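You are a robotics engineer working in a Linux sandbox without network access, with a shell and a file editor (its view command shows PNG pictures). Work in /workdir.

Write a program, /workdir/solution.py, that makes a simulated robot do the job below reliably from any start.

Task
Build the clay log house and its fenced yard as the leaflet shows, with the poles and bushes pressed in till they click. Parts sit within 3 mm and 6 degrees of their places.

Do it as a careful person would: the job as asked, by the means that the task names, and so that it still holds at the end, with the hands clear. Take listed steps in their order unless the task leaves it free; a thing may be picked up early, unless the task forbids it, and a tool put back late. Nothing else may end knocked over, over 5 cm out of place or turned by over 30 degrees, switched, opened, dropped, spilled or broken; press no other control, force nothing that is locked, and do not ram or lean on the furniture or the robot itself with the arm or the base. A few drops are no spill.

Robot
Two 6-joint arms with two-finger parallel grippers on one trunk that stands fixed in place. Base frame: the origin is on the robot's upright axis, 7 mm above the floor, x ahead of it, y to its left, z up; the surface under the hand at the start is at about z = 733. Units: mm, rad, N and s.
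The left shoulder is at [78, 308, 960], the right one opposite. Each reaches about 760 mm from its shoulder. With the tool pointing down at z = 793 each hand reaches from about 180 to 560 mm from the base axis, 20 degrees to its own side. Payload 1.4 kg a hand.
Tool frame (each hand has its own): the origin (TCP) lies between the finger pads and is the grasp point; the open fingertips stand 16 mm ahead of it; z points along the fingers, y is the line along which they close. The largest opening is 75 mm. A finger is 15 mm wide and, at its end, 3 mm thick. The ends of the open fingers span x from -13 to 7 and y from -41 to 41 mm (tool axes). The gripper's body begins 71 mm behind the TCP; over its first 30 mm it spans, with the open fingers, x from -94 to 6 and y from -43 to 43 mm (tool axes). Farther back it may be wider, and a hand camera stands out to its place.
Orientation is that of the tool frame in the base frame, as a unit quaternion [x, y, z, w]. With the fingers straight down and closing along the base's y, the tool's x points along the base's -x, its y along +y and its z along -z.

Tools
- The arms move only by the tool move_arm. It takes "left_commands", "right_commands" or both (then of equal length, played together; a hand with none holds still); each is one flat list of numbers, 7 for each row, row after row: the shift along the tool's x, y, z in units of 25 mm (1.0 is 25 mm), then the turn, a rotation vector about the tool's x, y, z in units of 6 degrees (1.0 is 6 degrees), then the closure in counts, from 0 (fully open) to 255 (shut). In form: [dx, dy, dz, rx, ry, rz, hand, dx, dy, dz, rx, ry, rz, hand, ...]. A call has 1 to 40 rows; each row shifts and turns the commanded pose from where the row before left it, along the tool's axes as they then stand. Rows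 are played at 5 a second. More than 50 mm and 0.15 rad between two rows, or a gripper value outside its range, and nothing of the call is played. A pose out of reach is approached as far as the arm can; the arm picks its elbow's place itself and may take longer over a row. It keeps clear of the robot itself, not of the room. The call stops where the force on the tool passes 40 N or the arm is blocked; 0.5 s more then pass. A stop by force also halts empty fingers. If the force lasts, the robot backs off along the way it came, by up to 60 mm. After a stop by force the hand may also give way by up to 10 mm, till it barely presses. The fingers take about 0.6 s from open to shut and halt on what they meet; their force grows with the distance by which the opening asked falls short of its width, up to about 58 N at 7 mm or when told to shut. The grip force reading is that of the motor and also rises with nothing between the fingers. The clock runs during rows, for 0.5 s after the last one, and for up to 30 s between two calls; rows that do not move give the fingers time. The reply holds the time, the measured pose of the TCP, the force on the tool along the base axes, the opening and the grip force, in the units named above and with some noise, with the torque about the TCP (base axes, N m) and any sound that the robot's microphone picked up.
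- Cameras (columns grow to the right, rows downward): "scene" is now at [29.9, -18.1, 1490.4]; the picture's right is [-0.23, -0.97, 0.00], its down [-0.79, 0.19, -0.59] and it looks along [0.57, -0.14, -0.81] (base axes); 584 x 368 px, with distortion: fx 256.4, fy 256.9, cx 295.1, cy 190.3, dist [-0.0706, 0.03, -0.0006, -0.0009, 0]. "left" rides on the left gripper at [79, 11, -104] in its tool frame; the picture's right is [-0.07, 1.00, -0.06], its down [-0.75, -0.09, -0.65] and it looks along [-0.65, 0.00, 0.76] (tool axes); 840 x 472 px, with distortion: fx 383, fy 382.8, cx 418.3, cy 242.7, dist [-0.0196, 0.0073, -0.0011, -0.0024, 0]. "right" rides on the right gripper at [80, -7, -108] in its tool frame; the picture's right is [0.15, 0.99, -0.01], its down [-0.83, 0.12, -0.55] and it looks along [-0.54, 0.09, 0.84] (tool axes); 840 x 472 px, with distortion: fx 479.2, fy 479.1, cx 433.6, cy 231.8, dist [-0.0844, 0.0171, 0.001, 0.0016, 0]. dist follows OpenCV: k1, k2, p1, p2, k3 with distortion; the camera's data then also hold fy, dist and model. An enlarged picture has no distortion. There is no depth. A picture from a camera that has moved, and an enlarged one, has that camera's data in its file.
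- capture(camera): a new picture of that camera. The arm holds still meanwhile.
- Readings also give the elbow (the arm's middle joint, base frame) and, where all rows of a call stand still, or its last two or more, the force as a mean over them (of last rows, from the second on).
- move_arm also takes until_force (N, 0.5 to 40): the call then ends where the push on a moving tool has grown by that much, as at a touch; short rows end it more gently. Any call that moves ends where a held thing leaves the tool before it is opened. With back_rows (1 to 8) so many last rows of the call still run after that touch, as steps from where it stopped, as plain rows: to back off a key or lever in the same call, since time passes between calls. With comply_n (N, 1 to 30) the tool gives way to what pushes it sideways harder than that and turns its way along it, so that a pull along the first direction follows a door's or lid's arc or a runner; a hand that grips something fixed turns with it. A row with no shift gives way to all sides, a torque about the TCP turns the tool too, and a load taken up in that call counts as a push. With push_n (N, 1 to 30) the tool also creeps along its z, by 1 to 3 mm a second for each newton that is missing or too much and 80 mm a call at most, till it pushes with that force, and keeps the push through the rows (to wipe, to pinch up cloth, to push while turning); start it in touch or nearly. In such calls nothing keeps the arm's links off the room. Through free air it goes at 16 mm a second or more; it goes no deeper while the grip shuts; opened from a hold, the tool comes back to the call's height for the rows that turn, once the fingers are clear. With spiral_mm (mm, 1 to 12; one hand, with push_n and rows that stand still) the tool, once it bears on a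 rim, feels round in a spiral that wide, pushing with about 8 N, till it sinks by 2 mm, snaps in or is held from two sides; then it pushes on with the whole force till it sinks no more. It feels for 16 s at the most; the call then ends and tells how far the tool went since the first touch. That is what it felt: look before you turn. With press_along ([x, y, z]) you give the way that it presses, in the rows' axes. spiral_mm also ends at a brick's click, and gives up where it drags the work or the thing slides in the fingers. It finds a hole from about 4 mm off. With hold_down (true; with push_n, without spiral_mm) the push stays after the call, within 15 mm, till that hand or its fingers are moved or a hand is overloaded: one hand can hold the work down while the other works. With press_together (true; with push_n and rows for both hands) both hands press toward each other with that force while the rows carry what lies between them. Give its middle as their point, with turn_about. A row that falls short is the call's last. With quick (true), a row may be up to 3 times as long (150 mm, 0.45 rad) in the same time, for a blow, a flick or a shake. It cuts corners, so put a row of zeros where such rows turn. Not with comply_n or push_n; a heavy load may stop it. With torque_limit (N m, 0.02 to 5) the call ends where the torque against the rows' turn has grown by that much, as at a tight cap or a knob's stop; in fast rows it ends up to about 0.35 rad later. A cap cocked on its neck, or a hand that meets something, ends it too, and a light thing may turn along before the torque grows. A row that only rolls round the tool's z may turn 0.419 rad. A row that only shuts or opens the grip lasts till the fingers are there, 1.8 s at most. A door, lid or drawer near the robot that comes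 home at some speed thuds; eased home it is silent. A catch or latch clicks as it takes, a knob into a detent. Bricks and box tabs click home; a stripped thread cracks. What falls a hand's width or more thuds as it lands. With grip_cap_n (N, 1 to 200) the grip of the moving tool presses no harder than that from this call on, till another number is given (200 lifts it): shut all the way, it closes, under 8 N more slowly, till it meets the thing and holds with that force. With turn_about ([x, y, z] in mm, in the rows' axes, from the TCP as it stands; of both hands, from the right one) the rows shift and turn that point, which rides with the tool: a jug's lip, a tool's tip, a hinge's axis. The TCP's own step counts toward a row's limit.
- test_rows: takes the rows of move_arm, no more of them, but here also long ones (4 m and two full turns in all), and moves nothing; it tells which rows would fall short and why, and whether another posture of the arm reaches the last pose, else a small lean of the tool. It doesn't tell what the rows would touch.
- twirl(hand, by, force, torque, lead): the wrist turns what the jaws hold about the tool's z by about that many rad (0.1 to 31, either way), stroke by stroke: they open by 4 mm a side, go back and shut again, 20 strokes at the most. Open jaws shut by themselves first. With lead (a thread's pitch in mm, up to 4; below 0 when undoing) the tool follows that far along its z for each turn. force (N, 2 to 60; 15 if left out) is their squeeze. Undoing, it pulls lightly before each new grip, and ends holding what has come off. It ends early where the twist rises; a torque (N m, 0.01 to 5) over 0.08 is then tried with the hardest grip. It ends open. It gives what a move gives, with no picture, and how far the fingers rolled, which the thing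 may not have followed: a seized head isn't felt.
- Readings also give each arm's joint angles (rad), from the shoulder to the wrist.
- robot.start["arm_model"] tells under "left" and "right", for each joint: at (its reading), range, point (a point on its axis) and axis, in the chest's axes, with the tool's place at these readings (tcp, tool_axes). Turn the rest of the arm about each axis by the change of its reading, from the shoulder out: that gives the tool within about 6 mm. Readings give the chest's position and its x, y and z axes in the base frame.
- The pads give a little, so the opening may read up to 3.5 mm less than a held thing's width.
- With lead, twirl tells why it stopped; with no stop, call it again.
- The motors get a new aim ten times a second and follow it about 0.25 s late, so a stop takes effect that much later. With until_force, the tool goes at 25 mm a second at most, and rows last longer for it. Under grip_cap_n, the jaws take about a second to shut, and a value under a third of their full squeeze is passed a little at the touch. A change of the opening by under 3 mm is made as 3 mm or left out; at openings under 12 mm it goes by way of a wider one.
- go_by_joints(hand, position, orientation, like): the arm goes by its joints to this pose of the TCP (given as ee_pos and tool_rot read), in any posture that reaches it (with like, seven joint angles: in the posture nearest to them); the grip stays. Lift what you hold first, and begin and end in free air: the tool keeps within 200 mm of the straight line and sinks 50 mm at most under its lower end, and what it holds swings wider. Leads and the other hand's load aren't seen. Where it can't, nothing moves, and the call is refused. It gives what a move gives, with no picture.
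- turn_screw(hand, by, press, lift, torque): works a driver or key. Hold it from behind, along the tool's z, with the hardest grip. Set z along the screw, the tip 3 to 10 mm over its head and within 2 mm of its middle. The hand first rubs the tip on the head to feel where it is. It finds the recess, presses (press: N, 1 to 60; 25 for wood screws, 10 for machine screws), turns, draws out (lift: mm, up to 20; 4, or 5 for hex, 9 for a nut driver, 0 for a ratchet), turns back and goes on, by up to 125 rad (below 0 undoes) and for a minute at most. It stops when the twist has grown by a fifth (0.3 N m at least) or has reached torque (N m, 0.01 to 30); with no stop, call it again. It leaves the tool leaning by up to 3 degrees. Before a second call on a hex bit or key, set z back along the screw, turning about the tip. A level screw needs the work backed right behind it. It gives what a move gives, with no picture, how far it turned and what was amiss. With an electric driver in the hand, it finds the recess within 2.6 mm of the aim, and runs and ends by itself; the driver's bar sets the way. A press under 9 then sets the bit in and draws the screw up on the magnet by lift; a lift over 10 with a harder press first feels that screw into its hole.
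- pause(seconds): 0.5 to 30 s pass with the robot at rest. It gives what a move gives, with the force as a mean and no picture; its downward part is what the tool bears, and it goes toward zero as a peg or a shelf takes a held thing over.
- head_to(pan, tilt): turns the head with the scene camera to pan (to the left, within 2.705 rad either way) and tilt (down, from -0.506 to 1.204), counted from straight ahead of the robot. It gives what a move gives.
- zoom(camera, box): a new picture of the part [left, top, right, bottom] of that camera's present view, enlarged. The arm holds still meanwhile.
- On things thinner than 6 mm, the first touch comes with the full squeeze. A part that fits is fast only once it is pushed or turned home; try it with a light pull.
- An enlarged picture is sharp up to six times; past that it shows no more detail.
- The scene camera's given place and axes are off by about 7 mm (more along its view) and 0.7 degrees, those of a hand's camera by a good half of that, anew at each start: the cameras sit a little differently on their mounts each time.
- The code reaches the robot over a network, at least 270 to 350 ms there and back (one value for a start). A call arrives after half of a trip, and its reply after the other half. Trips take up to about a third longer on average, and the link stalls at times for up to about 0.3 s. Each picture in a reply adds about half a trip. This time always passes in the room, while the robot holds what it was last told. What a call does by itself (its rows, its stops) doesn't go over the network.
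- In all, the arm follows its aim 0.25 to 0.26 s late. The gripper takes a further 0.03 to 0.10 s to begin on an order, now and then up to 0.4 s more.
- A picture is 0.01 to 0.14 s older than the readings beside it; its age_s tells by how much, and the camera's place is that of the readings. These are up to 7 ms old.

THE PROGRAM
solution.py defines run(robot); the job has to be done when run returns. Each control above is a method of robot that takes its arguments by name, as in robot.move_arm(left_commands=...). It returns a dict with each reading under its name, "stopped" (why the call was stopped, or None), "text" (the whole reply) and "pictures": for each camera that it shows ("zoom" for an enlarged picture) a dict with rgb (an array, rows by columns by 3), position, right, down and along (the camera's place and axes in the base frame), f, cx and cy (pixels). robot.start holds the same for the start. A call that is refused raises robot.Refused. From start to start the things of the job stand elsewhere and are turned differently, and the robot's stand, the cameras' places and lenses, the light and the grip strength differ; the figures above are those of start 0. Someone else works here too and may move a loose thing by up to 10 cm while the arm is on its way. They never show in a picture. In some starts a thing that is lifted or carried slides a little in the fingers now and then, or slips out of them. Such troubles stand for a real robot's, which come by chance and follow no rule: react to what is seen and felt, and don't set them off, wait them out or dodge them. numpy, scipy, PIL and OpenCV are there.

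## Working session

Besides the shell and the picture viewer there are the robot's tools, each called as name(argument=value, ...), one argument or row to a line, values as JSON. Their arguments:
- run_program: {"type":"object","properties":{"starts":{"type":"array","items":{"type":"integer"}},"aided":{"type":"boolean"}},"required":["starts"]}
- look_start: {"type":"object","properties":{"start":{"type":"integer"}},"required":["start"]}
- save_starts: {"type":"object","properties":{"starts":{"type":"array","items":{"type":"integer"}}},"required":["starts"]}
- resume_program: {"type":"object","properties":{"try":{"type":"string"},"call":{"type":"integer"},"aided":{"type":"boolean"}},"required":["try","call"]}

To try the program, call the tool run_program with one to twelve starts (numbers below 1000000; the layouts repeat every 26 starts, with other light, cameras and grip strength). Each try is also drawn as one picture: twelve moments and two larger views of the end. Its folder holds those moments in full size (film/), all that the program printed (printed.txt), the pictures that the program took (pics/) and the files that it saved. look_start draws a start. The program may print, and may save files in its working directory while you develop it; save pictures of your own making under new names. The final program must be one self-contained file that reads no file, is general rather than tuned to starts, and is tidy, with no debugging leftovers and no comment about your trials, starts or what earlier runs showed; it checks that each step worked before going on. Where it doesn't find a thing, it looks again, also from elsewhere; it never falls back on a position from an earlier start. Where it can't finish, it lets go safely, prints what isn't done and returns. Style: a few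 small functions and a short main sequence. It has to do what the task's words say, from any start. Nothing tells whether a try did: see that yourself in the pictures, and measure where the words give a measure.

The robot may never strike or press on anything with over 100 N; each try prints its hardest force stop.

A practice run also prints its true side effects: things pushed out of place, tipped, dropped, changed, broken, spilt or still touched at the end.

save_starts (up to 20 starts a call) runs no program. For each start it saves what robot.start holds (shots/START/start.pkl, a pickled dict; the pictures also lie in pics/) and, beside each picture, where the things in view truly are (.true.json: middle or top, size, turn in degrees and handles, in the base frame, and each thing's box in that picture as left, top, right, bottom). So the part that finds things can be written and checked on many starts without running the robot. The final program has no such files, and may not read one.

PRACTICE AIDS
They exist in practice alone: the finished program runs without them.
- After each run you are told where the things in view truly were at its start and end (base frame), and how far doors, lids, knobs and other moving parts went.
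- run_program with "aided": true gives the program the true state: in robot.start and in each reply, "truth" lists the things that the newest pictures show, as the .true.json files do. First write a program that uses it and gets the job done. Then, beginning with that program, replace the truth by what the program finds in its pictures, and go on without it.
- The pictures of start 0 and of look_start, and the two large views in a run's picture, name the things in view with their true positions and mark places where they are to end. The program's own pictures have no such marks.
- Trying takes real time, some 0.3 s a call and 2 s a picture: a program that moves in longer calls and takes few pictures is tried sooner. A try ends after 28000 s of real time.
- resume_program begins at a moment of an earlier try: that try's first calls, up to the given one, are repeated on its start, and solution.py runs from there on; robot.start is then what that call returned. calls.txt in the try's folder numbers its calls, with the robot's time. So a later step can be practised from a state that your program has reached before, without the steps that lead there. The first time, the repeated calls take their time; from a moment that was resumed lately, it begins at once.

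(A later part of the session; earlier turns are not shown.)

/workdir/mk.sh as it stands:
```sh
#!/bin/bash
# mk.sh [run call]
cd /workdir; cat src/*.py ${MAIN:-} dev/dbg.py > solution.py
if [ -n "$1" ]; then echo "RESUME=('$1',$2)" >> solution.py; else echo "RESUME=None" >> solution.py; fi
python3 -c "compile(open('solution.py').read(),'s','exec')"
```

run_program(
  starts=[199,200,201,202,203,204,205,206,207,208,209,210],
)

```text
start 199: the program ran to its end; ended at 1308 s after 885 calls; force stops 0; side effects: none; picture: runs/066_start199/film.png
truly, at the start (base frame, mm): log house lawn middle [519.0, 15.0, 770.0], turned -84.0 degrees; lower side wall middle [440.0, -249.0, 754.0], turned 97.0 degrees; lower side wall middle [456.0, -384.0, 754.0], turned 97.0 degrees; doorway wall middle [513.0, -378.0, 754.0], turned -83.0 degrees; plain end wall middle [498.0, -243.0, 754.0], turned -83.0 degrees; window wall middle [555.0, -236.0, 749.0], turned 97.0 degrees; window wall middle [571.0, -371.0, 749.0], turned 97.0 degrees; log gable middle [613.0, -229.0, 768.0], turned 97.0 degrees; log gable middle [629.0, -364.0, 768.0], turned 97.0 degrees; plank door middle [539.0, 192.0, 753.0], turned 78.0 degrees; ridge beam middle [435.0, 280.0, 749.0], turned -85.0 degrees; roof half middle [629.0, 366.0, 775.0], turned 69.0 degrees; roof half middle [603.0, 217.0, 775.0], turned 74.0 degrees; long fence middle [579.0, 381.0, 756.0], turned 78.0 degrees; long fence middle [557.0, 279.0, 756.0], turned 78.0 degrees; short fence middle [530.0, 409.0, 756.0], turned 78.0 degrees
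truly, at the end (base frame, mm): log house lawn middle [363.0, 31.0, 770.0], turned -83.0 degrees; lower side wall middle [406.0, -7.0, 767.0], turned -173.0 degrees; lower side wall middle [396.0, 77.0, 767.0], turned -172.0 degrees; doorway wall middle [368.0, 31.0, 767.0], turned 97.0 degrees; plain end wall middle [434.0, 39.0, 767.0], turned 97.0 degrees; window wall middle [407.0, -7.0, 798.0], turned -173.0 degrees; window wall middle [395.0, 78.0, 798.0], turned -173.0 degrees; log gable middle [368.0, 31.0, 816.0], turned 97.0 degrees; log gable middle [434.0, 40.0, 816.0], turned -83.0 degrees; plank door middle [368.0, 31.0, 758.0], turned -83.0 degrees; ridge beam middle [402.0, 36.0, 846.0], turned 7.0 degrees; roof half middle [375.0, 32.0, 837.0], turned -83.0 degrees; roof half middle [427.0, 39.0, 837.0], turned 98.0 degrees; long fence middle [361.0, -52.0, 761.0], turned -173.0 degrees; long fence middle [341.0, 110.0, 761.0], turned 7.0 degrees; short fence middle [284.0, -22.0, 761.0], turned -83.0 degrees
the lawn is not where it was; looking again

start 200: the program ran to its end; ended at 1304 s after 880 calls; force stops 0; side effects: none; picture: runs/066_start200/film.png
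truly, at the start (base frame, mm): log house lawn middle [550.0, 33.0, 774.0], turned -99.0 degrees; lower side wall middle [578.0, 246.0, 758.0], turned 92.0 degrees; lower side wall middle [462.0, 242.0, 758.0], turned 92.0 degrees; doorway wall middle [521.0, 464.0, 753.0], turned -7.0 degrees; plain end wall middle [520.0, 244.0, 758.0], turned 92.0 degrees; window wall middle [573.0, 382.0, 754.0], turned 92.0 degrees; window wall middle [457.0, 378.0, 754.0], turned -88.0 degrees; log gable middle [631.0, 384.0, 772.0], turned 92.0 degrees; log gable middle [636.0, 249.0, 772.0], turned 92.0 degrees; plank door middle [531.0, -392.0, 757.0], turned -92.0 degrees; ridge beam middle [478.0, -359.0, 752.0], turned 87.0 degrees; roof half middle [600.0, -216.0, 780.0], turned 78.0 degrees; roof half middle [587.0, -365.0, 780.0], turned 97.0 degrees; long fence middle [542.0, -199.0, 760.0], turned 87.0 degrees; long fence middle [536.0, -304.0, 760.0], turned 87.0 degrees; short fence middle [489.0, -179.0, 760.0], turned -92.0 degrees
truly, at the end (base frame, mm): log house lawn middle [370.0, -22.0, 774.0], turned -84.0 degrees; lower side wall middle [412.0, -60.0, 771.0], turned -175.0 degrees; lower side wall middle [404.0, 24.0, 771.0], turned -175.0 degrees; doorway wall middle [375.0, -21.0, 771.0], turned -84.0 degrees; plain end wall middle [441.0, -14.0, 771.0], turned -84.0 degrees; window wall middle [404.0, 24.0, 802.0], turned -174.0 degrees; window wall middle [412.0, -60.0, 802.0], turned -174.0 degrees; log gable middle [441.0, -15.0, 821.0], turned -84.0 degrees; log gable middle [375.0, -22.0, 821.0], turned 96.0 degrees; plank door middle [375.0, -21.0, 762.0], turned -84.0 degrees; roof half middle [382.0, -21.0, 841.0], turned -84.0 degrees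; roof half middle [434.0, -16.0, 841.0], turned 96.0 degrees; long fence middle [351.0, 58.0, 765.0], turned 6.0 degrees; long fence middle [367.0, -104.0, 765.0], turned -174.0 degrees; short fence middle [281.0, 13.0, 765.0], turned -84.0 degrees; short fence middle [289.0, -73.0, 765.0], turned -84.0 degrees

start 201: the program ran to its end; ended at 1190 s after 825 calls; force stops 0; side effects: none; picture: runs/066_start201/film.png
truly, at the start (base frame, mm): log house lawn middle [507.0, 17.0, 780.0], turned -81.0 degrees; lower side wall middle [351.0, 406.0, 764.0], turned 103.0 degrees; lower side wall middle [464.0, 433.0, 764.0], turned 103.0 degrees; doorway wall middle [439.0, 287.0, 764.0], turned 103.0 degrees; plain end wall middle [407.0, 419.0, 764.0], turned 103.0 degrees; window wall middle [382.0, 274.0, 759.0], turned 103.0 degrees; window wall middle [495.0, 300.0, 759.0], turned 103.0 degrees; log gable middle [520.0, 446.0, 777.0], turned 103.0 degrees; log gable middle [551.0, 314.0, 777.0], turned 103.0 degrees; plank door middle [631.0, -345.0, 763.0], turned 100.0 degrees; ridge beam middle [472.0, -336.0, 746.0], turned 103.0 degrees; roof half middle [658.0, -153.0, 785.0], turned 95.0 degrees; roof half middle [688.0, -305.0, 785.0], turned 88.0 degrees; long fence middle [598.0, -155.0, 766.0], turned 100.0 degrees; long fence middle [616.0, -258.0, 766.0], turned 100.0 degrees; short fence middle [542.0, -147.0, 766.0], turned 100.0 degrees
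truly, at the end (base frame, mm): log house lawn middle [356.0, -16.0, 780.0], turned -82.0 degrees; lower side wall middle [399.0, -52.0, 777.0], turned 8.0 degrees; lower side wall middle [387.0, 31.0, 777.0], turned 8.0 degrees; doorway wall middle [360.0, -15.0, 777.0], turned 98.0 degrees; plain end wall middle [426.0, -6.0, 777.0], turned 98.0 degrees; window wall middle [399.0, -53.0, 808.0], turned -172.0 degrees; window wall middle [387.0, 31.0, 808.0], turned -172.0 degrees; log gable middle [360.0, -15.0, 826.0], turned 98.0 degrees; log gable middle [426.0, -5.0, 826.0], turned 98.0 degrees; plank door middle [360.0, -16.0, 768.0], turned -82.0 degrees; ridge beam middle [394.0, -10.0, 856.0], turned 8.0 degrees; roof half middle [419.0, -6.0, 847.0], turned 98.0 degrees; roof half middle [367.0, -14.0, 847.0], turned -82.0 degrees; long fence middle [355.0, -99.0, 771.0], turned -172.0 degrees; long fence middle [332.0, 64.0, 771.0], turned 8.0 degrees; short fence middle [276.0, -71.0, 771.0], turned -82.0 degrees

start 202: the program ran to its end; ended at 1243 s after 870 calls; force stops 0; side effects: none; picture: runs/066_start202/film.png
truly, at the start (base frame, mm): log house lawn middle [474.0, 17.0, 781.0], turned -77.0 degrees; lower side wall middle [382.0, 419.0, 765.0], turned 86.0 degrees; lower side wall middle [374.0, 283.0, 765.0], turned 86.0 degrees; doorway wall middle [431.0, 280.0, 765.0], turned -94.0 degrees; plain end wall middle [440.0, 415.0, 765.0], turned -95.0 degrees; window wall middle [498.0, 412.0, 760.0], turned 86.0 degrees; window wall middle [489.0, 276.0, 760.0], turned 86.0 degrees; log gable middle [556.0, 408.0, 778.0], turned 86.0 degrees; log gable middle [547.0, 272.0, 778.0], turned 86.0 degrees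; plank door middle [566.0, -351.0, 764.0], turned 108.0 degrees; ridge beam middle [492.0, -341.0, 760.0], turned -124.0 degrees; roof half middle [582.0, -163.0, 786.0], turned -74.0 degrees; roof half middle [620.0, -295.0, 786.0], turned 106.0 degrees; long fence middle [513.0, -166.0, 767.0], turned 106.0 degrees; long fence middle [542.0, -267.0, 767.0], turned 106.0 degrees; short fence middle [457.0, -164.0, 767.0], turned 105.0 degrees
truly, at the end (base frame, mm): log house lawn middle [375.0, -3.0, 781.0], turned -72.0 degrees; lower side wall middle [424.0, -30.0, 778.0], turned 18.0 degrees; lower side wall middle [398.0, 50.0, 778.0], turned -162.0 degrees; doorway wall middle [380.0, -1.0, 778.0], turned -72.0 degrees; plain end wall middle [443.0, 20.0, 778.0], turned 108.0 degrees; window wall middle [424.0, -31.0, 809.0], turned 18.0 degrees; window wall middle [398.0, 50.0, 809.0], turned -162.0 degrees; log gable middle [443.0, 19.0, 827.0], turned -72.0 degrees; log gable middle [380.0, -2.0, 827.0], turned -72.0 degrees; plank door middle [380.0, -1.0, 769.0], turned -72.0 degrees; ridge beam middle [410.0, 8.0, 857.0], turned 18.0 degrees; roof half middle [387.0, 1.0, 848.0], turned -72.0 degrees; roof half middle [436.0, 17.0, 848.0], turned 108.0 degrees; long fence middle [389.0, -84.0, 772.0], turned -162.0 degrees; long fence middle [338.0, 71.0, 772.0], turned 18.0 degrees; short fence middle [307.0, -71.0, 772.0], turned -72.0 degrees

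start 203: the program ran to its end; ended at 1363 s after 875 calls; force stops 0; side effects: none; picture: runs/066_start203/film.png
truly, at the start (base frame, mm): log house lawn middle [558.0, 90.0, 783.0], turned -76.0 degrees; lower side wall middle [376.0, 464.0, 767.0], turned 104.0 degrees; lower side wall middle [409.0, 332.0, 767.0], turned 104.0 degrees; doorway wall middle [465.0, 346.0, 767.0], turned -76.0 degrees; plain end wall middle [432.0, 478.0, 767.0], turned -76.0 degrees; window wall middle [489.0, 492.0, 763.0], turned 104.0 degrees; window wall middle [521.0, 360.0, 763.0], turned 104.0 degrees; log gable middle [545.0, 506.0, 781.0], turned 104.0 degrees; log gable middle [578.0, 374.0, 781.0], turned 104.0 degrees; plank door middle [583.0, -306.0, 766.0], turned 108.0 degrees; ridge beam middle [410.0, -92.0, 760.0], turned 123.0 degrees; roof half middle [590.0, -117.0, 789.0], turned 106.0 degrees; roof half middle [676.0, -274.0, 782.0], turned 138.0 degrees; long fence middle [522.0, -123.0, 770.0], turned 108.0 degrees; long fence middle [555.0, -222.0, 770.0], turned 108.0 degrees; short fence middle [465.0, -124.0, 770.0], turned 108.0 degrees
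truly, at the end (base frame, mm): log house lawn middle [368.0, 0.0, 783.0], turned -75.0 degrees; lower side wall middle [416.0, -30.0, 780.0], turned 15.0 degrees; lower side wall middle [393.0, 51.0, 780.0], turned -165.0 degrees; doorway wall middle [373.0, 2.0, 780.0], turned -74.0 degrees; plain end wall middle [436.0, 18.0, 780.0], turned 106.0 degrees; window wall middle [394.0, 51.0, 812.0], turned 15.0 degrees; window wall middle [416.0, -31.0, 812.0], turned -164.0 degrees; log gable middle [437.0, 18.0, 830.0], turned -75.0 degrees; log gable middle [373.0, 0.0, 830.0], turned 105.0 degrees; plank door middle [372.0, 1.0, 771.0], turned -75.0 degrees; ridge beam middle [404.0, 9.0, 859.0], turned -165.0 degrees; roof half middle [379.0, 2.0, 851.0], turned -75.0 degrees; roof half middle [428.0, 16.0, 851.0], turned 105.0 degrees; long fence middle [335.0, 76.0, 775.0], turned -165.0 degrees; long fence middle [378.0, -82.0, 775.0], turned -165.0 degrees; short fence middle [296.0, -64.0, 775.0], turned -75.0 degrees
the roof half is not where it was; looking again

start 204: the program ran to its end; ended at 1358 s after 921 calls; force stops 0; side effects: none; picture: runs/066_start204/film.png
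truly, at the start (base frame, mm): log house lawn middle [528.0, 47.0, 787.0], turned -103.0 degrees; lower side wall middle [491.0, 417.0, 771.0], turned 74.0 degrees; lower side wall middle [452.0, 286.0, 771.0], turned 74.0 degrees; doorway wall middle [741.0, 365.0, 766.0], turned -96.0 degrees; plain end wall middle [508.0, 270.0, 771.0], turned 74.0 degrees; window wall middle [602.0, 384.0, 767.0], turned 73.0 degrees; window wall middle [564.0, 253.0, 767.0], turned 74.0 degrees; log gable middle [658.0, 367.0, 785.0], turned 74.0 degrees; log gable middle [614.0, 222.0, 785.0], turned 74.0 degrees; plank door middle [439.0, -384.0, 770.0], turned 77.0 degrees; ridge beam middle [395.0, -341.0, 765.0], turned 74.0 degrees; roof half middle [538.0, -207.0, 791.0], turned 78.0 degrees; roof half middle [546.0, -357.0, 786.0], turned -5.0 degrees; long fence middle [492.0, -199.0, 774.0], turned 74.0 degrees; long fence middle [463.0, -300.0, 774.0], turned 74.0 degrees; short fence middle [445.0, -167.0, 774.0], turned 74.0 degrees
truly, at the end (base frame, mm): log house lawn middle [357.0, -10.0, 787.0], turned -96.0 degrees; lower side wall middle [399.0, 28.0, 784.0], turned -6.0 degrees; lower side wall middle [390.0, -56.0, 784.0], turned -6.0 degrees; doorway wall middle [361.0, -11.0, 784.0], turned 84.0 degrees; plain end wall middle [427.0, -18.0, 784.0], turned -96.0 degrees; window wall middle [482.0, 384.0, 767.0], turned 70.0 degrees; window wall middle [435.0, 254.0, 767.0], turned 72.0 degrees; log gable middle [536.0, 365.0, 785.0], turned 70.0 degrees; log gable middle [486.0, 222.0, 785.0], turned 71.0 degrees; plank door middle [361.0, -11.0, 775.0], turned -96.0 degrees; ridge beam middle [373.0, -344.0, 765.0], turned 78.0 degrees; roof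 half middle [271.0, -490.0, 780.0], turned 90.0 degrees; roof half middle [510.0, -50.0, 780.0], turned 89.0 degrees; long fence middle [336.0, -90.0, 779.0], turned -6.0 degrees; long fence middle [354.0, 73.0, 779.0], turned -7.0 degrees; short fence middle [267.0, -43.0, 779.0], turned 84.0 degrees
the right arm falls short; looking again
no bush is in sight; looking again
the right arm falls short; looking again
no bush is in sight; looking again
the right arm falls short; looking again
no bush is in sight; looking again
the right arm falls short; looking again
no bush is in sight; looking again
the right arm falls short; looking again
no bush is in sight; looking again
Not built: bush, pole, pole, window wall, window wall, gable, gable, beam, roof half, roof half

start 205: the program ran to its end; ended at 1204 s after 808 calls; force stops 0; side effects: none; picture: runs/066_start205/film.png
truly, at the start (base frame, mm): log house lawn middle [531.0, -28.0, 773.0], turned -113.0 degrees; lower side wall middle [415.0, -238.0, 757.0], turned 71.0 degrees; lower side wall middle [524.0, -275.0, 757.0], turned 71.0 degrees; doorway wall middle [425.0, -385.0, 757.0], turned -109.0 degrees; plain end wall middle [470.0, -256.0, 757.0], turned -109.0 degrees; window wall middle [371.0, -366.0, 753.0], turned 71.0 degrees; window wall middle [680.0, 276.0, 748.0], turned -98.0 degrees; log gable middle [579.0, -294.0, 771.0], turned 71.0 degrees; log gable middle [535.0, -423.0, 771.0], turned -108.0 degrees; plank door middle [549.0, 175.0, 756.0], turned 90.0 degrees; ridge beam middle [309.0, -193.0, 739.0], turned 90.0 degrees; roof half middle [603.0, 358.0, 779.0], turned 80.0 degrees; roof half middle [616.0, 214.0, 779.0], turned 90.0 degrees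; long fence middle [550.0, 368.0, 760.0], turned 90.0 degrees; long fence middle [550.0, 263.0, 760.0], turned 90.0 degrees; short fence middle [496.0, 385.0, 760.0], turned 90.0 degrees
truly, at the end (base frame, mm): log house lawn middle [363.0, 8.0, 773.0], turned -115.0 degrees; lower side wall middle [379.0, -47.0, 770.0], turned -25.0 degrees; lower side wall middle [415.0, 30.0, 770.0], turned -26.0 degrees; doorway wall middle [367.0, 5.0, 770.0], turned 65.0 degrees; plain end wall middle [427.0, -23.0, 770.0], turned -115.0 degrees; window wall middle [416.0, 30.0, 802.0], turned 155.0 degrees; window wall middle [379.0, -46.0, 802.0], turned 155.0 degrees; log gable middle [428.0, -22.0, 820.0], turned 65.0 degrees; log gable middle [367.0, 5.0, 820.0], turned -116.0 degrees; plank door middle [367.0, 6.0, 761.0], turned 65.0 degrees; ridge beam middle [395.0, -7.0, 850.0], turned -24.0 degrees; roof half middle [373.0, 3.0, 841.0], turned -115.0 degrees; roof half middle [421.0, -19.0, 841.0], turned 65.0 degrees; long fence middle [317.0, -61.0, 765.0], turned -25.0 degrees; long fence middle [387.0, 87.0, 765.0], turned 154.0 degrees; short fence middle [266.0, 6.0, 765.0], turned -116.0 degrees

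start 206: the program ran to its end; ended at 1460 s after 990 calls; force stops 0; side effects: none; picture: runs/066_start206/film.png
truly, at the start (base frame, mm): log house lawn middle [462.0, 188.0, 773.0], turned -99.0 degrees; lower side wall middle [420.0, 588.0, 757.0], turned 90.0 degrees; lower side wall middle [305.0, 458.0, 757.0], turned 91.0 degrees; doorway wall middle [362.0, 588.0, 757.0], turned 90.0 degrees; plain end wall middle [363.0, 452.0, 757.0], turned 90.0 degrees; window wall middle [304.0, 587.0, 753.0], turned 90.0 degrees; window wall middle [434.0, 328.0, 748.0], turned 14.0 degrees; log gable middle [478.0, 588.0, 771.0], turned 90.0 degrees; log gable middle [479.0, 452.0, 771.0], turned 90.0 degrees; plank door middle [610.0, -212.0, 756.0], turned 106.0 degrees; ridge beam middle [358.0, -130.0, 739.0], turned 11.0 degrees; roof half middle [621.0, -18.0, 779.0], turned 98.0 degrees; roof half middle [669.0, -163.0, 779.0], turned 103.0 degrees; long fence middle [557.0, -26.0, 760.0], turned 106.0 degrees; long fence middle [586.0, -127.0, 760.0], turned 106.0 degrees; short fence middle [500.0, -25.0, 760.0], turned -74.0 degrees
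truly, at the end (base frame, mm): log house lawn middle [343.0, 38.0, 773.0], turned -69.0 degrees; lower side wall middle [393.0, 11.0, 770.0], turned 21.0 degrees; lower side wall middle [363.0, 90.0, 770.0], turned 20.0 degrees; doorway wall middle [348.0, 39.0, 770.0], turned -69.0 degrees; plain end wall middle [409.0, 63.0, 770.0], turned -69.0 degrees; window wall middle [393.0, 11.0, 802.0], turned 21.0 degrees; window wall middle [364.0, 90.0, 802.0], turned 21.0 degrees; log gable middle [409.0, 62.0, 820.0], turned -69.0 degrees; log gable middle [347.0, 39.0, 820.0], turned -69.0 degrees; plank door middle [347.0, 39.0, 761.0], turned 111.0 degrees; ridge beam middle [378.0, 51.0, 849.0], turned -159.0 degrees; roof half middle [354.0, 42.0, 841.0], turned -69.0 degrees; roof half middle [402.0, 60.0, 841.0], turned 111.0 degrees; long fence middle [361.0, -44.0, 765.0], turned -159.0 degrees; long fence middle [303.0, 110.0, 765.0], turned 21.0 degrees; short fence middle [278.0, -33.0, 765.0], turned -69.0 degrees
the racks are not back in their places; looking again

start 207: the program ran to its end; ended at 1521 s after 1006 calls; force stops 0; side effects: none; picture: runs/066_start207/film.png
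truly, at the start (base frame, mm): log house lawn middle [480.0, 43.0, 786.0], turned -1.0 degrees; lower side wall middle [436.0, 389.0, 770.0], turned 102.0 degrees; lower side wall middle [462.0, 255.0, 770.0], turned 101.0 degrees; doorway wall middle [519.0, 266.0, 770.0], turned -79.0 degrees; plain end wall middle [493.0, 400.0, 770.0], turned -79.0 degrees; window wall middle [550.0, 411.0, 766.0], turned 101.0 degrees; window wall middle [576.0, 277.0, 766.0], turned 101.0 degrees; log gable middle [607.0, 422.0, 784.0], turned 101.0 degrees; log gable middle [633.0, 288.0, 784.0], turned 101.0 degrees; plank door middle [518.0, -368.0, 769.0], turned 86.0 degrees; ridge beam middle [258.0, -267.0, 752.0], turned 124.0 degrees; roof half middle [587.0, -212.0, 792.0], turned 78.0 degrees; roof half middle [605.0, -373.0, 785.0], turned -175.0 degrees; long fence middle [532.0, -176.0, 772.0], turned 86.0 degrees; long fence middle [524.0, -281.0, 772.0], turned 86.0 degrees; short fence middle [480.0, -155.0, 772.0], turned 86.0 degrees
truly, at the end (base frame, mm): log house lawn middle [357.0, -15.0, 786.0], turned -6.0 degrees; lower side wall middle [319.0, 28.0, 783.0], turned 84.0 degrees; lower side wall middle [403.0, 19.0, 783.0], turned 84.0 degrees; doorway wall middle [357.0, -9.0, 783.0], turned -6.0 degrees; plain end wall middle [364.0, 56.0, 783.0], turned -6.0 degrees; window wall middle [403.0, 19.0, 815.0], turned 84.0 degrees; window wall middle [319.0, 28.0, 815.0], turned 84.0 degrees; log gable middle [358.0, -10.0, 833.0], turned 174.0 degrees; log gable middle [364.0, 57.0, 833.0], turned -5.0 degrees; ridge beam middle [361.0, 23.0, 862.0], turned 85.0 degrees; roof half middle [358.0, -2.0, 853.0], turned -5.0 degrees; roof half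 middle [363.0, 49.0, 853.0], turned 175.0 degrees; long fence middle [438.0, -35.0, 777.0], turned 85.0 degrees; long fence middle [274.0, -18.0, 777.0], turned -96.0 degrees; short fence middle [392.0, -104.0, 777.0], turned -6.0 degrees; short fence middle [306.0, -96.0, 777.0], turned -6.0 degrees
stopped in row 7 (right hand): the held thing left the tool; the commanded pose is now the measured one; looking again

start 208: the program ran to its end; ended at 1856 s after 1107 calls; force stops 0; side effects: none; picture: runs/066_start208/film.png
truly, at the start (base frame, mm): log house lawn middle [484.0, -78.0, 786.0], turned -102.0 degrees; lower side wall middle [561.0, -435.0, 770.0], turned -91.0 degrees; lower side wall middle [446.0, -298.0, 770.0], turned -91.0 degrees; doorway wall middle [464.0, 363.0, 765.0], turned 7.0 degrees; plain end wall middle [504.0, -299.0, 770.0], turned -91.0 degrees; window wall middle [445.0, -434.0, 766.0], turned -91.0 degrees; window wall middle [562.0, -299.0, 766.0], turned -91.0 degrees; log gable middle [387.0, -433.0, 784.0], turned -89.0 degrees; log gable middle [388.0, -297.0, 784.0], turned 89.0 degrees; plank door middle [520.0, 302.0, 769.0], turned -93.0 degrees; ridge beam middle [212.0, -451.0, 752.0], turned -20.0 degrees; roof half middle [451.0, 119.0, 792.0], turned -102.0 degrees; roof half middle [468.0, 266.0, 792.0], turned -97.0 degrees; long fence middle [511.0, 109.0, 773.0], turned -93.0 degrees; long fence middle [516.0, 214.0, 773.0], turned -93.0 degrees; short fence middle [565.0, 89.0, 773.0], turned -93.0 degrees
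truly, at the end (base frame, mm): log house lawn middle [356.0, 26.0, 786.0], turned -120.0 degrees; lower side wall middle [367.0, -30.0, 783.0], turned -29.0 degrees; lower side wall middle [409.0, 43.0, 783.0], turned 151.0 degrees; doorway wall middle [360.0, 23.0, 783.0], turned -120.0 degrees; plain end wall middle [417.0, -10.0, 783.0], turned -120.0 degrees; window wall middle [368.0, -30.0, 815.0], turned -30.0 degrees; window wall middle [410.0, 44.0, 815.0], turned 150.0 degrees; log gable middle [418.0, -9.0, 833.0], turned 60.0 degrees; log gable middle [361.0, 24.0, 833.0], turned 60.0 degrees; ridge beam middle [212.0, -451.0, 752.0], turned -20.0 degrees; roof half middle [285.0, 272.0, 779.0], turned -90.0 degrees; roof half middle [425.0, 332.0, 792.0], turned -102.0 degrees; long fence middle [304.0, -39.0, 778.0], turned 150.0 degrees; long fence middle [387.0, 102.0, 778.0], turned -30.0 degrees; short fence middle [302.0, 106.0, 778.0], turned 60.0 degrees; short fence middle [260.0, 31.0, 778.0], turned -119.0 degrees
the pole is not where it was; looking again
the fingers miss the beam; looking again
the fingers miss the beam; looking again
the fingers miss the beam; looking again
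the fingers miss the beam; looking again
no beam can be brought to its place; looking again
no beam can be brought to its place; looking again
no beam can be brought to its place; looking again
the fingers miss the beam; looking again
the fingers miss the beam; looking again
the fingers miss the beam; looking again
Not built: beam, roof half, roof half

start 209: the program ran to its end; ended at 1314 s after 893 calls; force stops 0; side effects: none; picture: runs/066_start209/film.png
truly, at the start (base frame, mm): log house lawn middle [525.0, 14.0, 782.0], turned -92.0 degrees; lower side wall middle [490.0, 249.0, 766.0], turned -84.0 degrees; lower side wall middle [477.0, 384.0, 766.0], turned -84.0 degrees; doorway wall middle [420.0, 370.0, 766.0], turned 95.0 degrees; plain end wall middle [433.0, 243.0, 766.0], turned 96.0 degrees; window wall middle [375.0, 237.0, 761.0], turned -84.0 degrees; window wall middle [361.0, 372.0, 761.0], turned 96.0 degrees; log gable middle [535.0, 390.0, 779.0], turned 96.0 degrees; log gable middle [548.0, 254.0, 779.0], turned 96.0 degrees; plank door middle [540.0, -409.0, 765.0], turned 95.0 degrees; ridge beam middle [460.0, -409.0, 760.0], turned -118.0 degrees; roof half middle [575.0, -225.0, 787.0], turned 86.0 degrees; roof half middle [635.0, -370.0, 780.0], turned 157.0 degrees; long fence middle [523.0, -217.0, 768.0], turned 95.0 degrees; long fence middle [532.0, -321.0, 768.0], turned 95.0 degrees; short fence middle [467.0, -204.0, 768.0], turned 95.0 degrees
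truly, at the end (base frame, mm): log house lawn middle [366.0, -18.0, 782.0], turned -83.0 degrees; lower side wall middle [408.0, -55.0, 778.0], turned 6.0 degrees; lower side wall middle [399.0, 29.0, 778.0], turned 7.0 degrees; doorway wall middle [371.0, -17.0, 778.0], turned 97.0 degrees; plain end wall middle [436.0, -9.0, 778.0], turned -83.0 degrees; window wall middle [409.0, -56.0, 810.0], turned 7.0 degrees; window wall middle [399.0, 29.0, 810.0], turned -173.0 degrees; log gable middle [371.0, -18.0, 828.0], turned 97.0 degrees; plank door middle [371.0, -17.0, 770.0], turned -82.0 degrees; ridge beam middle [404.0, -14.0, 858.0], turned -173.0 degrees; roof half middle [429.0, -11.0, 849.0], turned 97.0 degrees; roof half middle [378.0, -17.0, 849.0], turned -83.0 degrees; long fence middle [364.0, -101.0, 773.0], turned 7.0 degrees; long fence middle [345.0, 62.0, 773.0], turned 6.0 degrees; short fence middle [286.0, -71.0, 773.0], turned -83.0 degrees; short fence middle [276.0, 15.0, 773.0], turned -83.0 degrees
the roof half is not where it was; looking again

start 210: the program ran to its end; ended at 1461 s after 982 calls; force stops 0; side effects: none; picture: runs/066_start210/film.png
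truly, at the start (base frame, mm): log house lawn middle [560.0, -7.0, 787.0], turned -8.0 degrees; lower side wall middle [486.0, 395.0, 771.0], turned 93.0 degrees; lower side wall middle [602.0, 401.0, 771.0], turned -87.0 degrees; doorway wall middle [551.0, 262.0, 771.0], turned 93.0 degrees; plain end wall middle [544.0, 398.0, 771.0], turned 93.0 degrees; window wall middle [493.0, 259.0, 767.0], turned -87.0 degrees; window wall middle [609.0, 265.0, 767.0], turned 93.0 degrees; log gable middle [660.0, 404.0, 785.0], turned 93.0 degrees; log gable middle [667.0, 268.0, 785.0], turned 93.0 degrees; plank door middle [478.0, -384.0, 770.0], turned 73.0 degrees; ridge beam middle [353.0, -251.0, 762.0], turned 145.0 degrees; roof half middle [616.0, -205.0, 786.0], turned 86.0 degrees; roof half middle [534.0, -363.0, 793.0], turned 64.0 degrees; long fence middle [535.0, -200.0, 774.0], turned 73.0 degrees; long fence middle [504.0, -300.0, 774.0], turned 73.0 degrees; short fence middle [488.0, -167.0, 774.0], turned 73.0 degrees
truly, at the end (base frame, mm): log house lawn middle [375.0, 18.0, 787.0], turned -9.0 degrees; lower side wall middle [339.0, 62.0, 784.0], turned -99.0 degrees; lower side wall middle [423.0, 48.0, 784.0], turned 81.0 degrees; doorway wall middle [375.0, 23.0, 784.0], turned -10.0 degrees; plain end wall middle [386.0, 88.0, 784.0], turned 170.0 degrees; window wall middle [339.0, 62.0, 816.0], turned 80.0 degrees; window wall middle [422.0, 48.0, 816.0], turned 80.0 degrees; log gable middle [386.0, 88.0, 834.0], turned 170.0 degrees; log gable middle [375.0, 22.0, 834.0], turned -10.0 degrees; ridge beam middle [381.0, 56.0, 864.0], turned -100.0 degrees; roof half middle [385.0, 81.0, 855.0], turned 170.0 degrees; roof half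 middle [376.0, 30.0, 855.0], turned -10.0 degrees; long fence middle [292.0, 20.0, 779.0], turned 80.0 degrees; long fence middle [454.0, -8.0, 779.0], turned 80.0 degrees; short fence middle [403.0, -74.0, 779.0], turned -10.0 degrees; short fence middle [318.0, -60.0, 779.0], turned 171.0 degrees
stopped in row 4 (right hand): the held thing left the tool; the commanded pose is now the measured one; looking again
the roof half has slid too far in the fingers; looking again
```

View /workdir/runs/066_start204/film.png

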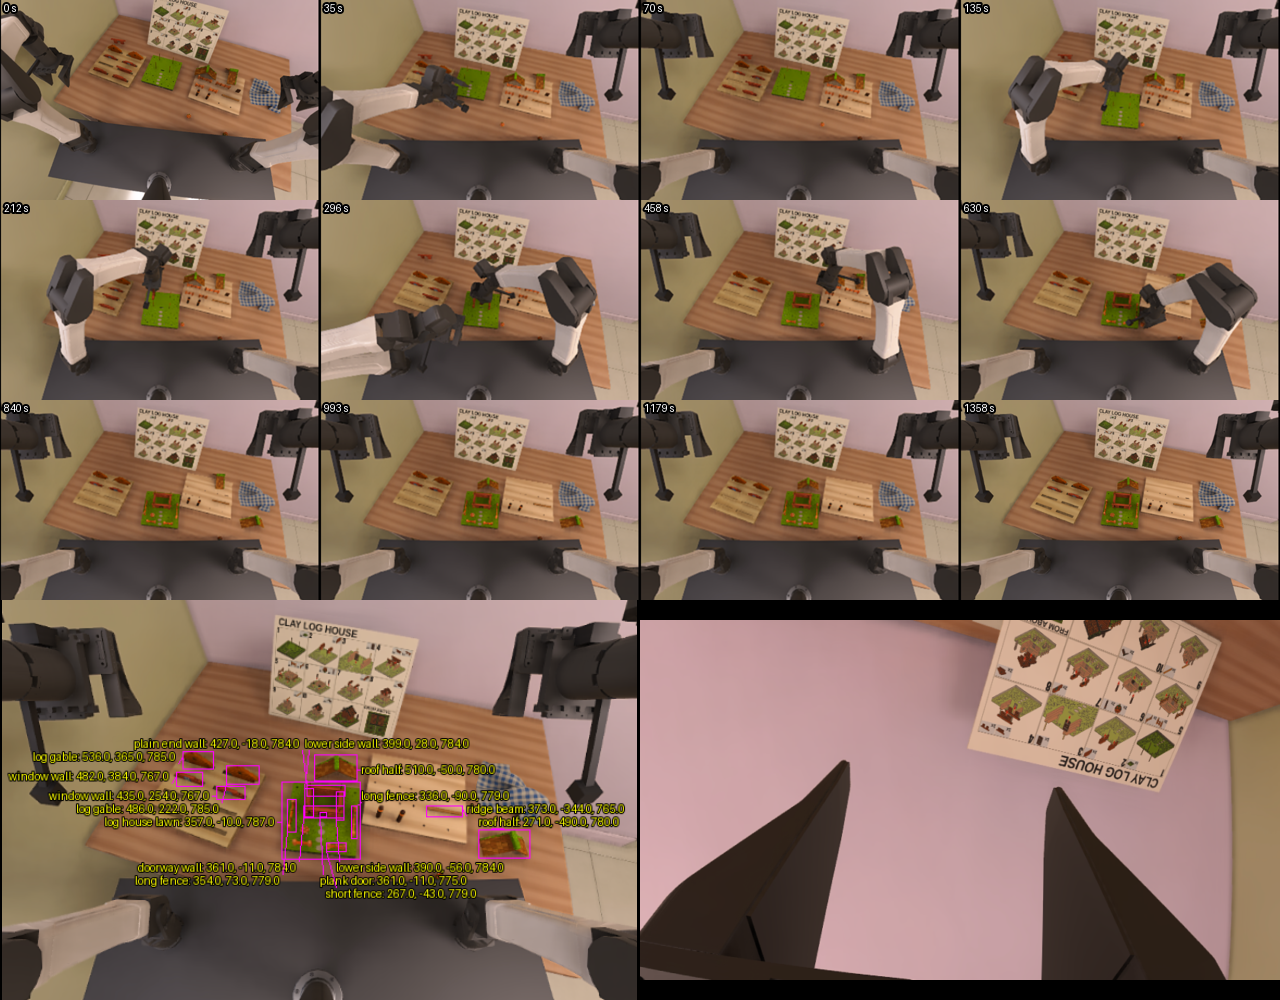

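View /workdir/runs/066_start208/film.png

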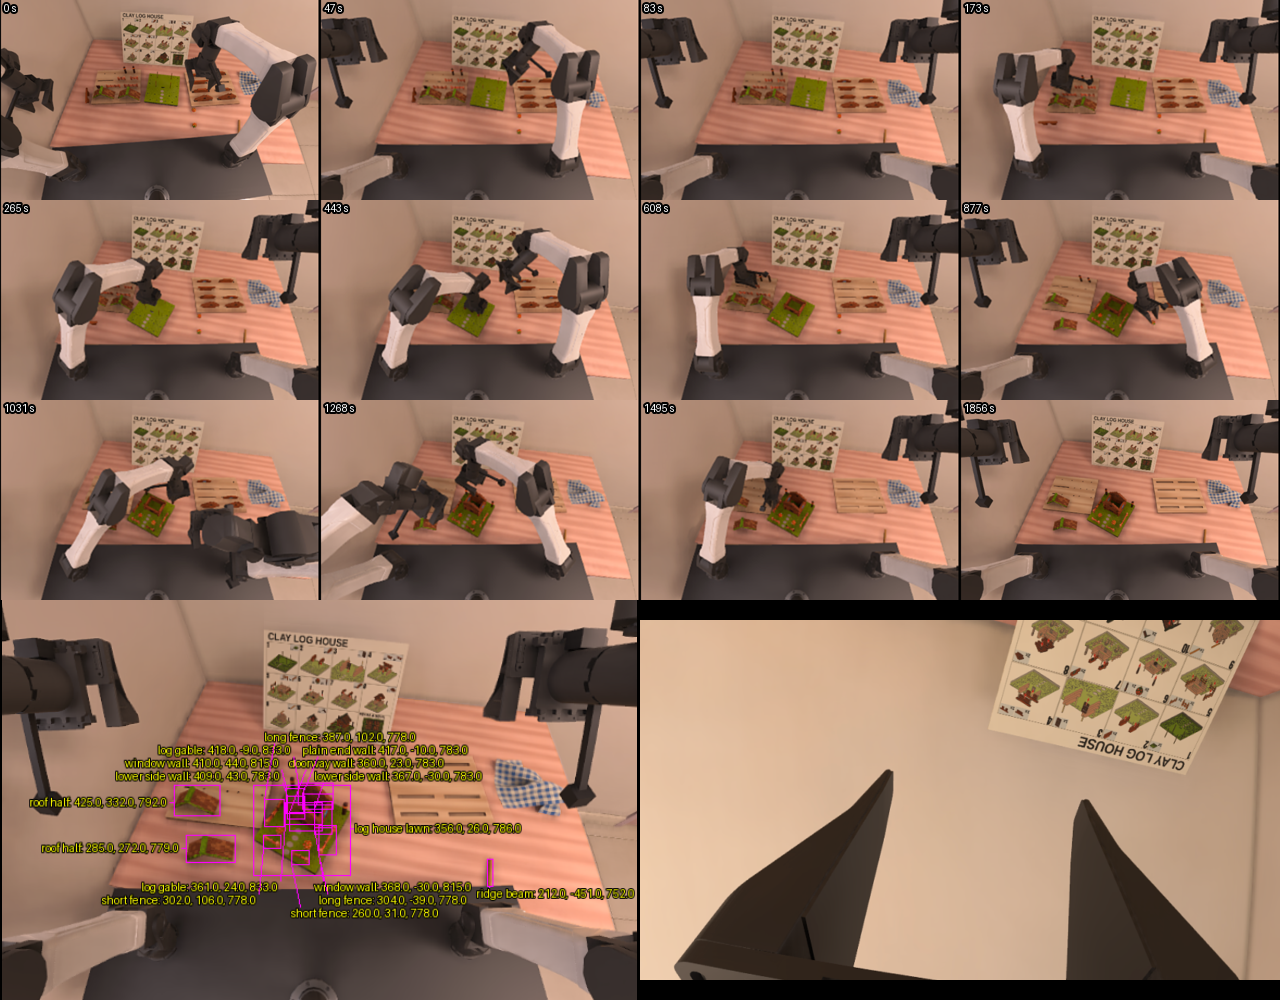

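```bash
cd /workdir; ls runs/066_start204 runs/066_start204/pics | head -20; ls runs/066_start204/pics | wc -l; ls runs/066_start208/pics | tail -5; cat dev/dbg.py
```

```text
runs/066_start204:
calls.txt
film
film.png
pics
printed.txt
solution.py

runs/066_start204/pics:
000_left.json
000_left.png
000_right.json
000_right.png
000_scene.json
000_scene.png
004_zoom.json
004_zoom.png
005_zoom.json
005_zoom.png
008_zoom.json
874
997_zoom.png
998_zoom.json
998_zoom.png
999_zoom.json
999_zoom.png

# ---- development hooks
import pickle, time, traceback
np.set_printoptions(precision=2, suppress=True, linewidth=200)
LOG=[]; REPLIES=[]
def P(*a):
    print(*a,file=open('dbg.txt','a'))
class Spy:
    def __init__(s,robot): s.r=robot; s.start=robot.start; s.Refused=robot.Refused; s.n=0; s.t=0
    def __getattr__(s,name):
        def call(**kw):
            r=getattr(s.r,name)(**kw); s.n+=1; s.t=r.get('time_s',s.t)
            REPLIES.append((name,kw,{k:({c:{a:b for a,b in p.items() if a!='rgb'} for c,p in v.items()} if k=='pictures' else v) for k,v in r.items()}))
            return r
        return call
_ls=least_squares
def least_squares(f,x,**kw):
    r=_ls(f,x,**kw)
    if len(x)==34 and kw['loss']=='cauchy': P('cal',r.x,'res',np.sort(abs(f(r.x)))[-4:])
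    return r
_run=run
def run(robot):
    global SPY
    SPY=Spy(robot); t0=time.time()
    try: _run(SPY)
    finally:
        pickle.dump(dict(start=dict(SPY.start),replies=REPLIES,log=LOG),open('log.pkl','wb')); print('real s',round(time.time()-t0),'cpu',round(time.process_time()))
import os
NPIC=[0]
def SOUND(r): return [l for l in r['text'].split('\n') if 'heard' in l]
def DBG(tag,*a):
    if a and isinstance(a[0],list) and a[0] and isinstance(a[0][0],View):
        views,thing=a[:2]; a=(thing.kind,)+a[2:]; NPIC[0]+=1; ims=[]
        for v in views:
            im=np.ascontiguousarray(v.rgb[...,::-1]); im[cv2.morphologyEx(v.cover,cv2.MORPH_GRADIENT,np.ones((2,2)))>0]=(255,0,255)
            for p in v.project(outline(v,thing.kind,thing.pose,3/v.scale(thing.pose[:3,3]))[0]).round().astype(int):
                if 0<=p[1]<im.shape[0] and 0<=p[0]<im.shape[1]: im[p[1],p[0]]=(255,255,0)
            ims.append(im)
        cv2.imwrite(f'o{NPIC[0]:03d}.jpg',np.hstack(ims),[cv2.IMWRITE_JPEG_QUALITY,93])
        pickle.dump(([dict(rgb=v.rgb,lens=v.lens,pose=v.pose,cover=v.cover) for v in views],thing.__dict__),open(f'o{NPIC[0]:03d}.pkl','wb')); tag+=f' #{NPIC[0]}'
    P(f'[{SPY.n} {SPY.t:.0f}s]',tag,*[np.round(x,1) if isinstance(x,np.ndarray) else round(x,2) if isinstance(x,float) else x for x in a])
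class _Pk(pickle.Pickler):
    def persistent_id(s,o):
        if isinstance(o,Spy): return 'robot'
        if isinstance(o,type) and globals().get(o.__name__) is o and o.__module__==Spy.__module__: return o.__name__
class _Un(pickle.Unpickler):
    def persistent_load(s,k): return SPY if k=='robot' else globals()[k]
T0=time.time(); LIMIT=9000
def CKPT(*state):
    state[0].plan.__dict__.pop('colours',0)
    _Pk(open(f'ck{SPY.n}.pkl','wb')).dump(state); P('ckpt',SPY.n)
    if time.time()-T0>LIMIT: raise SystemError('time limit')
def RESTORE(robot):
    SPY.n=RESUME[1]; SPY.start=pickle.load(open(f'/workdir/runs/{RESUME[0]}/log.pkl','rb'))['start']; st=_Un(open(f'/workdir/runs/{RESUME[0]}/ck{RESUME[1]}.pkl','rb')).load()
    if len(st[0].fixtures)==3: st[0].fixtures.insert(2,Thing('neck',np.eye(4)))
    st[0].hands=st[1]; st[0].setbacks=0; st[1][0].clicks=st[1][1].clicks=0; st[0].__dict__.setdefault('latest',None); st[0].__dict__.setdefault('phantoms',[])
    return st
KINDS={'log gable':'gable','plank door':'door','ridge beam':'beam','corner pole':'pole','rose bush':'bush'}
STATE={}
def TRUE(thing):
    """truth minus estimate, in the part's axes"""
    sc=STATE.get('scene'); lawn=part=None
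    pts=np.vstack(pieces_of(thing.kind,np.eye(4))); c=apply(thing.pose,(pts.max(0)+pts.min(0))/2)
    for n,kw,r in REPLIES[::-1]:
        lawn=next((t for t in r.get('truth') or [] if 'lawn' in t['name']),None)
        if lawn: break
    if not lawn or not sc: return ''
    W=sc.lawn.pose@inv(shift(*np.array(lawn['centre'])-[0,0,21])@turn('z',lawn['yaw']))
    o=[(apply(W,t['centre'])-c,t) for t in REPLIES[-1][2].get('truth') or [] if KINDS.get(t['name'],t['name'])==thing.kind]
    if not o: return ''
    d,t=min(o,key=lambda e:norm(e[0])); yaw=(t['yaw']+heading(W[:,0])-heading(thing.pose[:,0])+45)%90-45
    return f"true{np.round(d@thing.pose[:3,:3],1)} yaw {yaw:.0f} tilt {t['tilt']}/{np.degrees(np.arccos(min(1,thing.pose[2,2]))):.0f}"
def LOCATED(views,part,spread,floor,found,score,options):
    DBG('located',views,found,score,untwist(inv(part.pose)@found.pose),' '.join(f'{s:.2f}' for s,_ in options),TRUE(found))
    pickle.dump((part.pose,spread,floor),open(f'g{NPIC[0]:03d}.pkl','wb'))
def TROUBLE(t):
    DBG('TROUBLE',repr(t),' < '.join(f.name for f in traceback.extract_tb(t.__traceback__)[:0:-1]),'|',REPLIES[-1][2]['text'][:300].replace('\n',' / ') if REPLIES and REPLIES[-1][2].get('stopped') else '')
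def SURVEYED(sc):
    STATE['scene']=sc; v=sc.plan; im=np.ascontiguousarray(v.rgb[...,::-1])
    for t in sc.parts+sc.racks:
        for p in v.project(outline(v,t.kind,t.pose,2.5)[0]).round().astype(int):
            if 0<=p[1]<im.shape[0] and 0<=p[0]<im.shape[1]: im[p[1],p[0]]=(255,255,0)
    cv2.imwrite(f's{SPY.n}.jpg',im); DBG('surveyed; missing',sc.missing,'wall',untwist(sc.fixtures[-1].pose)[[1,5]])
    pickle.dump(dict(plan=dict(rgb=v.rgb,lens=v.lens,pose=v.pose),lawn=sc.lawn.pose,built=sc.built),open(f's{SPY.n}.pkl','wb'))
TRIES=10
def SOUGHT(hand,views,part,fallen,score,found):
    sc=hand.scene; f=found or fallen
    DBG('sought',[hand.screened(v,f,part) for v in views],f,score,untwist(f.pose),TRUE(f))
    pickle.dump(dict(part=part.pose,fallen=fallen.pose,things=[t.__dict__ if t is not sc.lawn else dict(kind='lawn',pose=t.pose) for t in sc.things if t is not part]),open(f'k{NPIC[0]:03d}.pkl','wb'))
_LOC=LOCATED
def LOCATED(*a):
    if not any(f.name=='seek' for f in traceback.extract_stack()): _LOC(*a)
# deliberate drops
DROPS=os.path.exists('/workdir/dev/drops.txt') and dict(l.strip().split(':') for l in open('/workdir/dev/drops.txt') if ':' in l) or {}
_ins=Fitting.insert
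def _dropping(self):
    h=self.hand; sc=h.scene; done=sc.__dict__.setdefault('dropped',[])
    if self.kind in DROPS and self.kind not in done:
        done.append(self.kind); rs=np.random.RandomState(int(abs(h.pose[0,3])*100)); lo,hi=0,rs.choice([0,.6])
        if rs.rand()<.5: return _ins(self)
        goal=h.holding(shift(z=ENTRIES[self.kind][0]+30)@self.seat); f=rs.uniform(lo,hi); mid=nudged(h.pose,f*difference(goal,h.pose)); mid[2,3]=max(mid[2,3],sc.height+110)
        while h.room(h.inverse(mid),Obstacles(sc.things),h.other.bulk())<15 and mid[2,3]<1000: mid[2,3]+=10
        h.travel(mid) if hi else h.slide(shift(z=-12)@h.pose); h.opening=h.width+10; h.play([h.aim]); h.opening=0; h.play([h.aim]); DBG('DROPPED',self.kind,f,mid[:3,3])
        raise Trouble('the held thing left the tool')
    return _ins(self)
Fitting.insert=_dropping

_rel=Fitting.release
def _release(self):
    _rel(self); DBG('SEAT',self.kind,TRUE(Thing(self.kind,self.seat)))
Fitting.release=_release

def SCOUTED(sc,v):
    im=np.ascontiguousarray(v.rgb[...,::-1]); im[cv2.morphologyEx(v.cover,cv2.MORPH_GRADIENT,np.ones((2,2)))>0]=(255,0,255)
    for t in sc.parts: cv2.circle(im,tuple(int(k) for k in v.project(t.middle)),20,(255,255,0))
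    cv2.imwrite(f'h{SPY.n}.jpg',im)
```

```bash
cd /workdir && ./mk.sh && cat tools/d.sh tools/tr.sh tools/o.py dev/ck.py
```

```text
# d.sh RUN [fromcall] [tocall]
grep -vE "\]  (lawn|trim|rack|seated) |arrangement \[\]|^cal|^ -?[0-9]" /workdir/runs/$1/dbg.txt | awk -v a=${2:-0} -v b=${3:-99999} '/^\[/{n=substr($1,2)+0} n>=a&&n<=b' | grep -vE "loose .* False 0\.[3-9]" | sed -E 's/ +/ /g; s/\[ /[/g; s/ [0-9]+s\]/]/; s/\. / /g' | cut -c1-${W:-190}
# tr.sh RUN [before] [after]: the log round each trouble
W=${W:-200} bash /workdir/tools/d.sh $1 | grep -v "^ckpt" | grep -B${2:-8} -A${3:-1} TROUBLE
import sys,cv2,numpy as np
sys.path.insert(0,'/workdir/tools'); from mont import mont
d=sys.argv[1]; s=float(sys.argv[2]); ims=[cv2.imread(f'/workdir/runs/{d}/o{int(n):03d}.jpg') for n in sys.argv[3:]]
w=max(i.shape[1] for i in ims); ims=[np.pad(i,((0,0),(0,w-i.shape[1]),(0,0))) for i in ims]
cv2.imwrite('/workdir/v/a.png',mont(ims,1 if s>.6 else 2,s))
# load a checkpoint offline: sc,hands=ck('034_start0',724)
exec(open('/workdir/dev/env.py').read())
class Spy: pass
def DBG(*a): print(*a) if VERB else 0
VERB=0
def LOCATED(*a): pass
def SOUGHT(*a): pass
def ck(run,n):
    class U(pickle.Unpickler):
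        def persistent_load(s,k): return None if k=='robot' else globals()[k]
    return U(open(f'/workdir/runs/{run}/ck{n}.pkl','rb')).load()
def log(run): return pickle.load(open(f'/workdir/runs/{run}/log.pkl','rb'))['replies']
```

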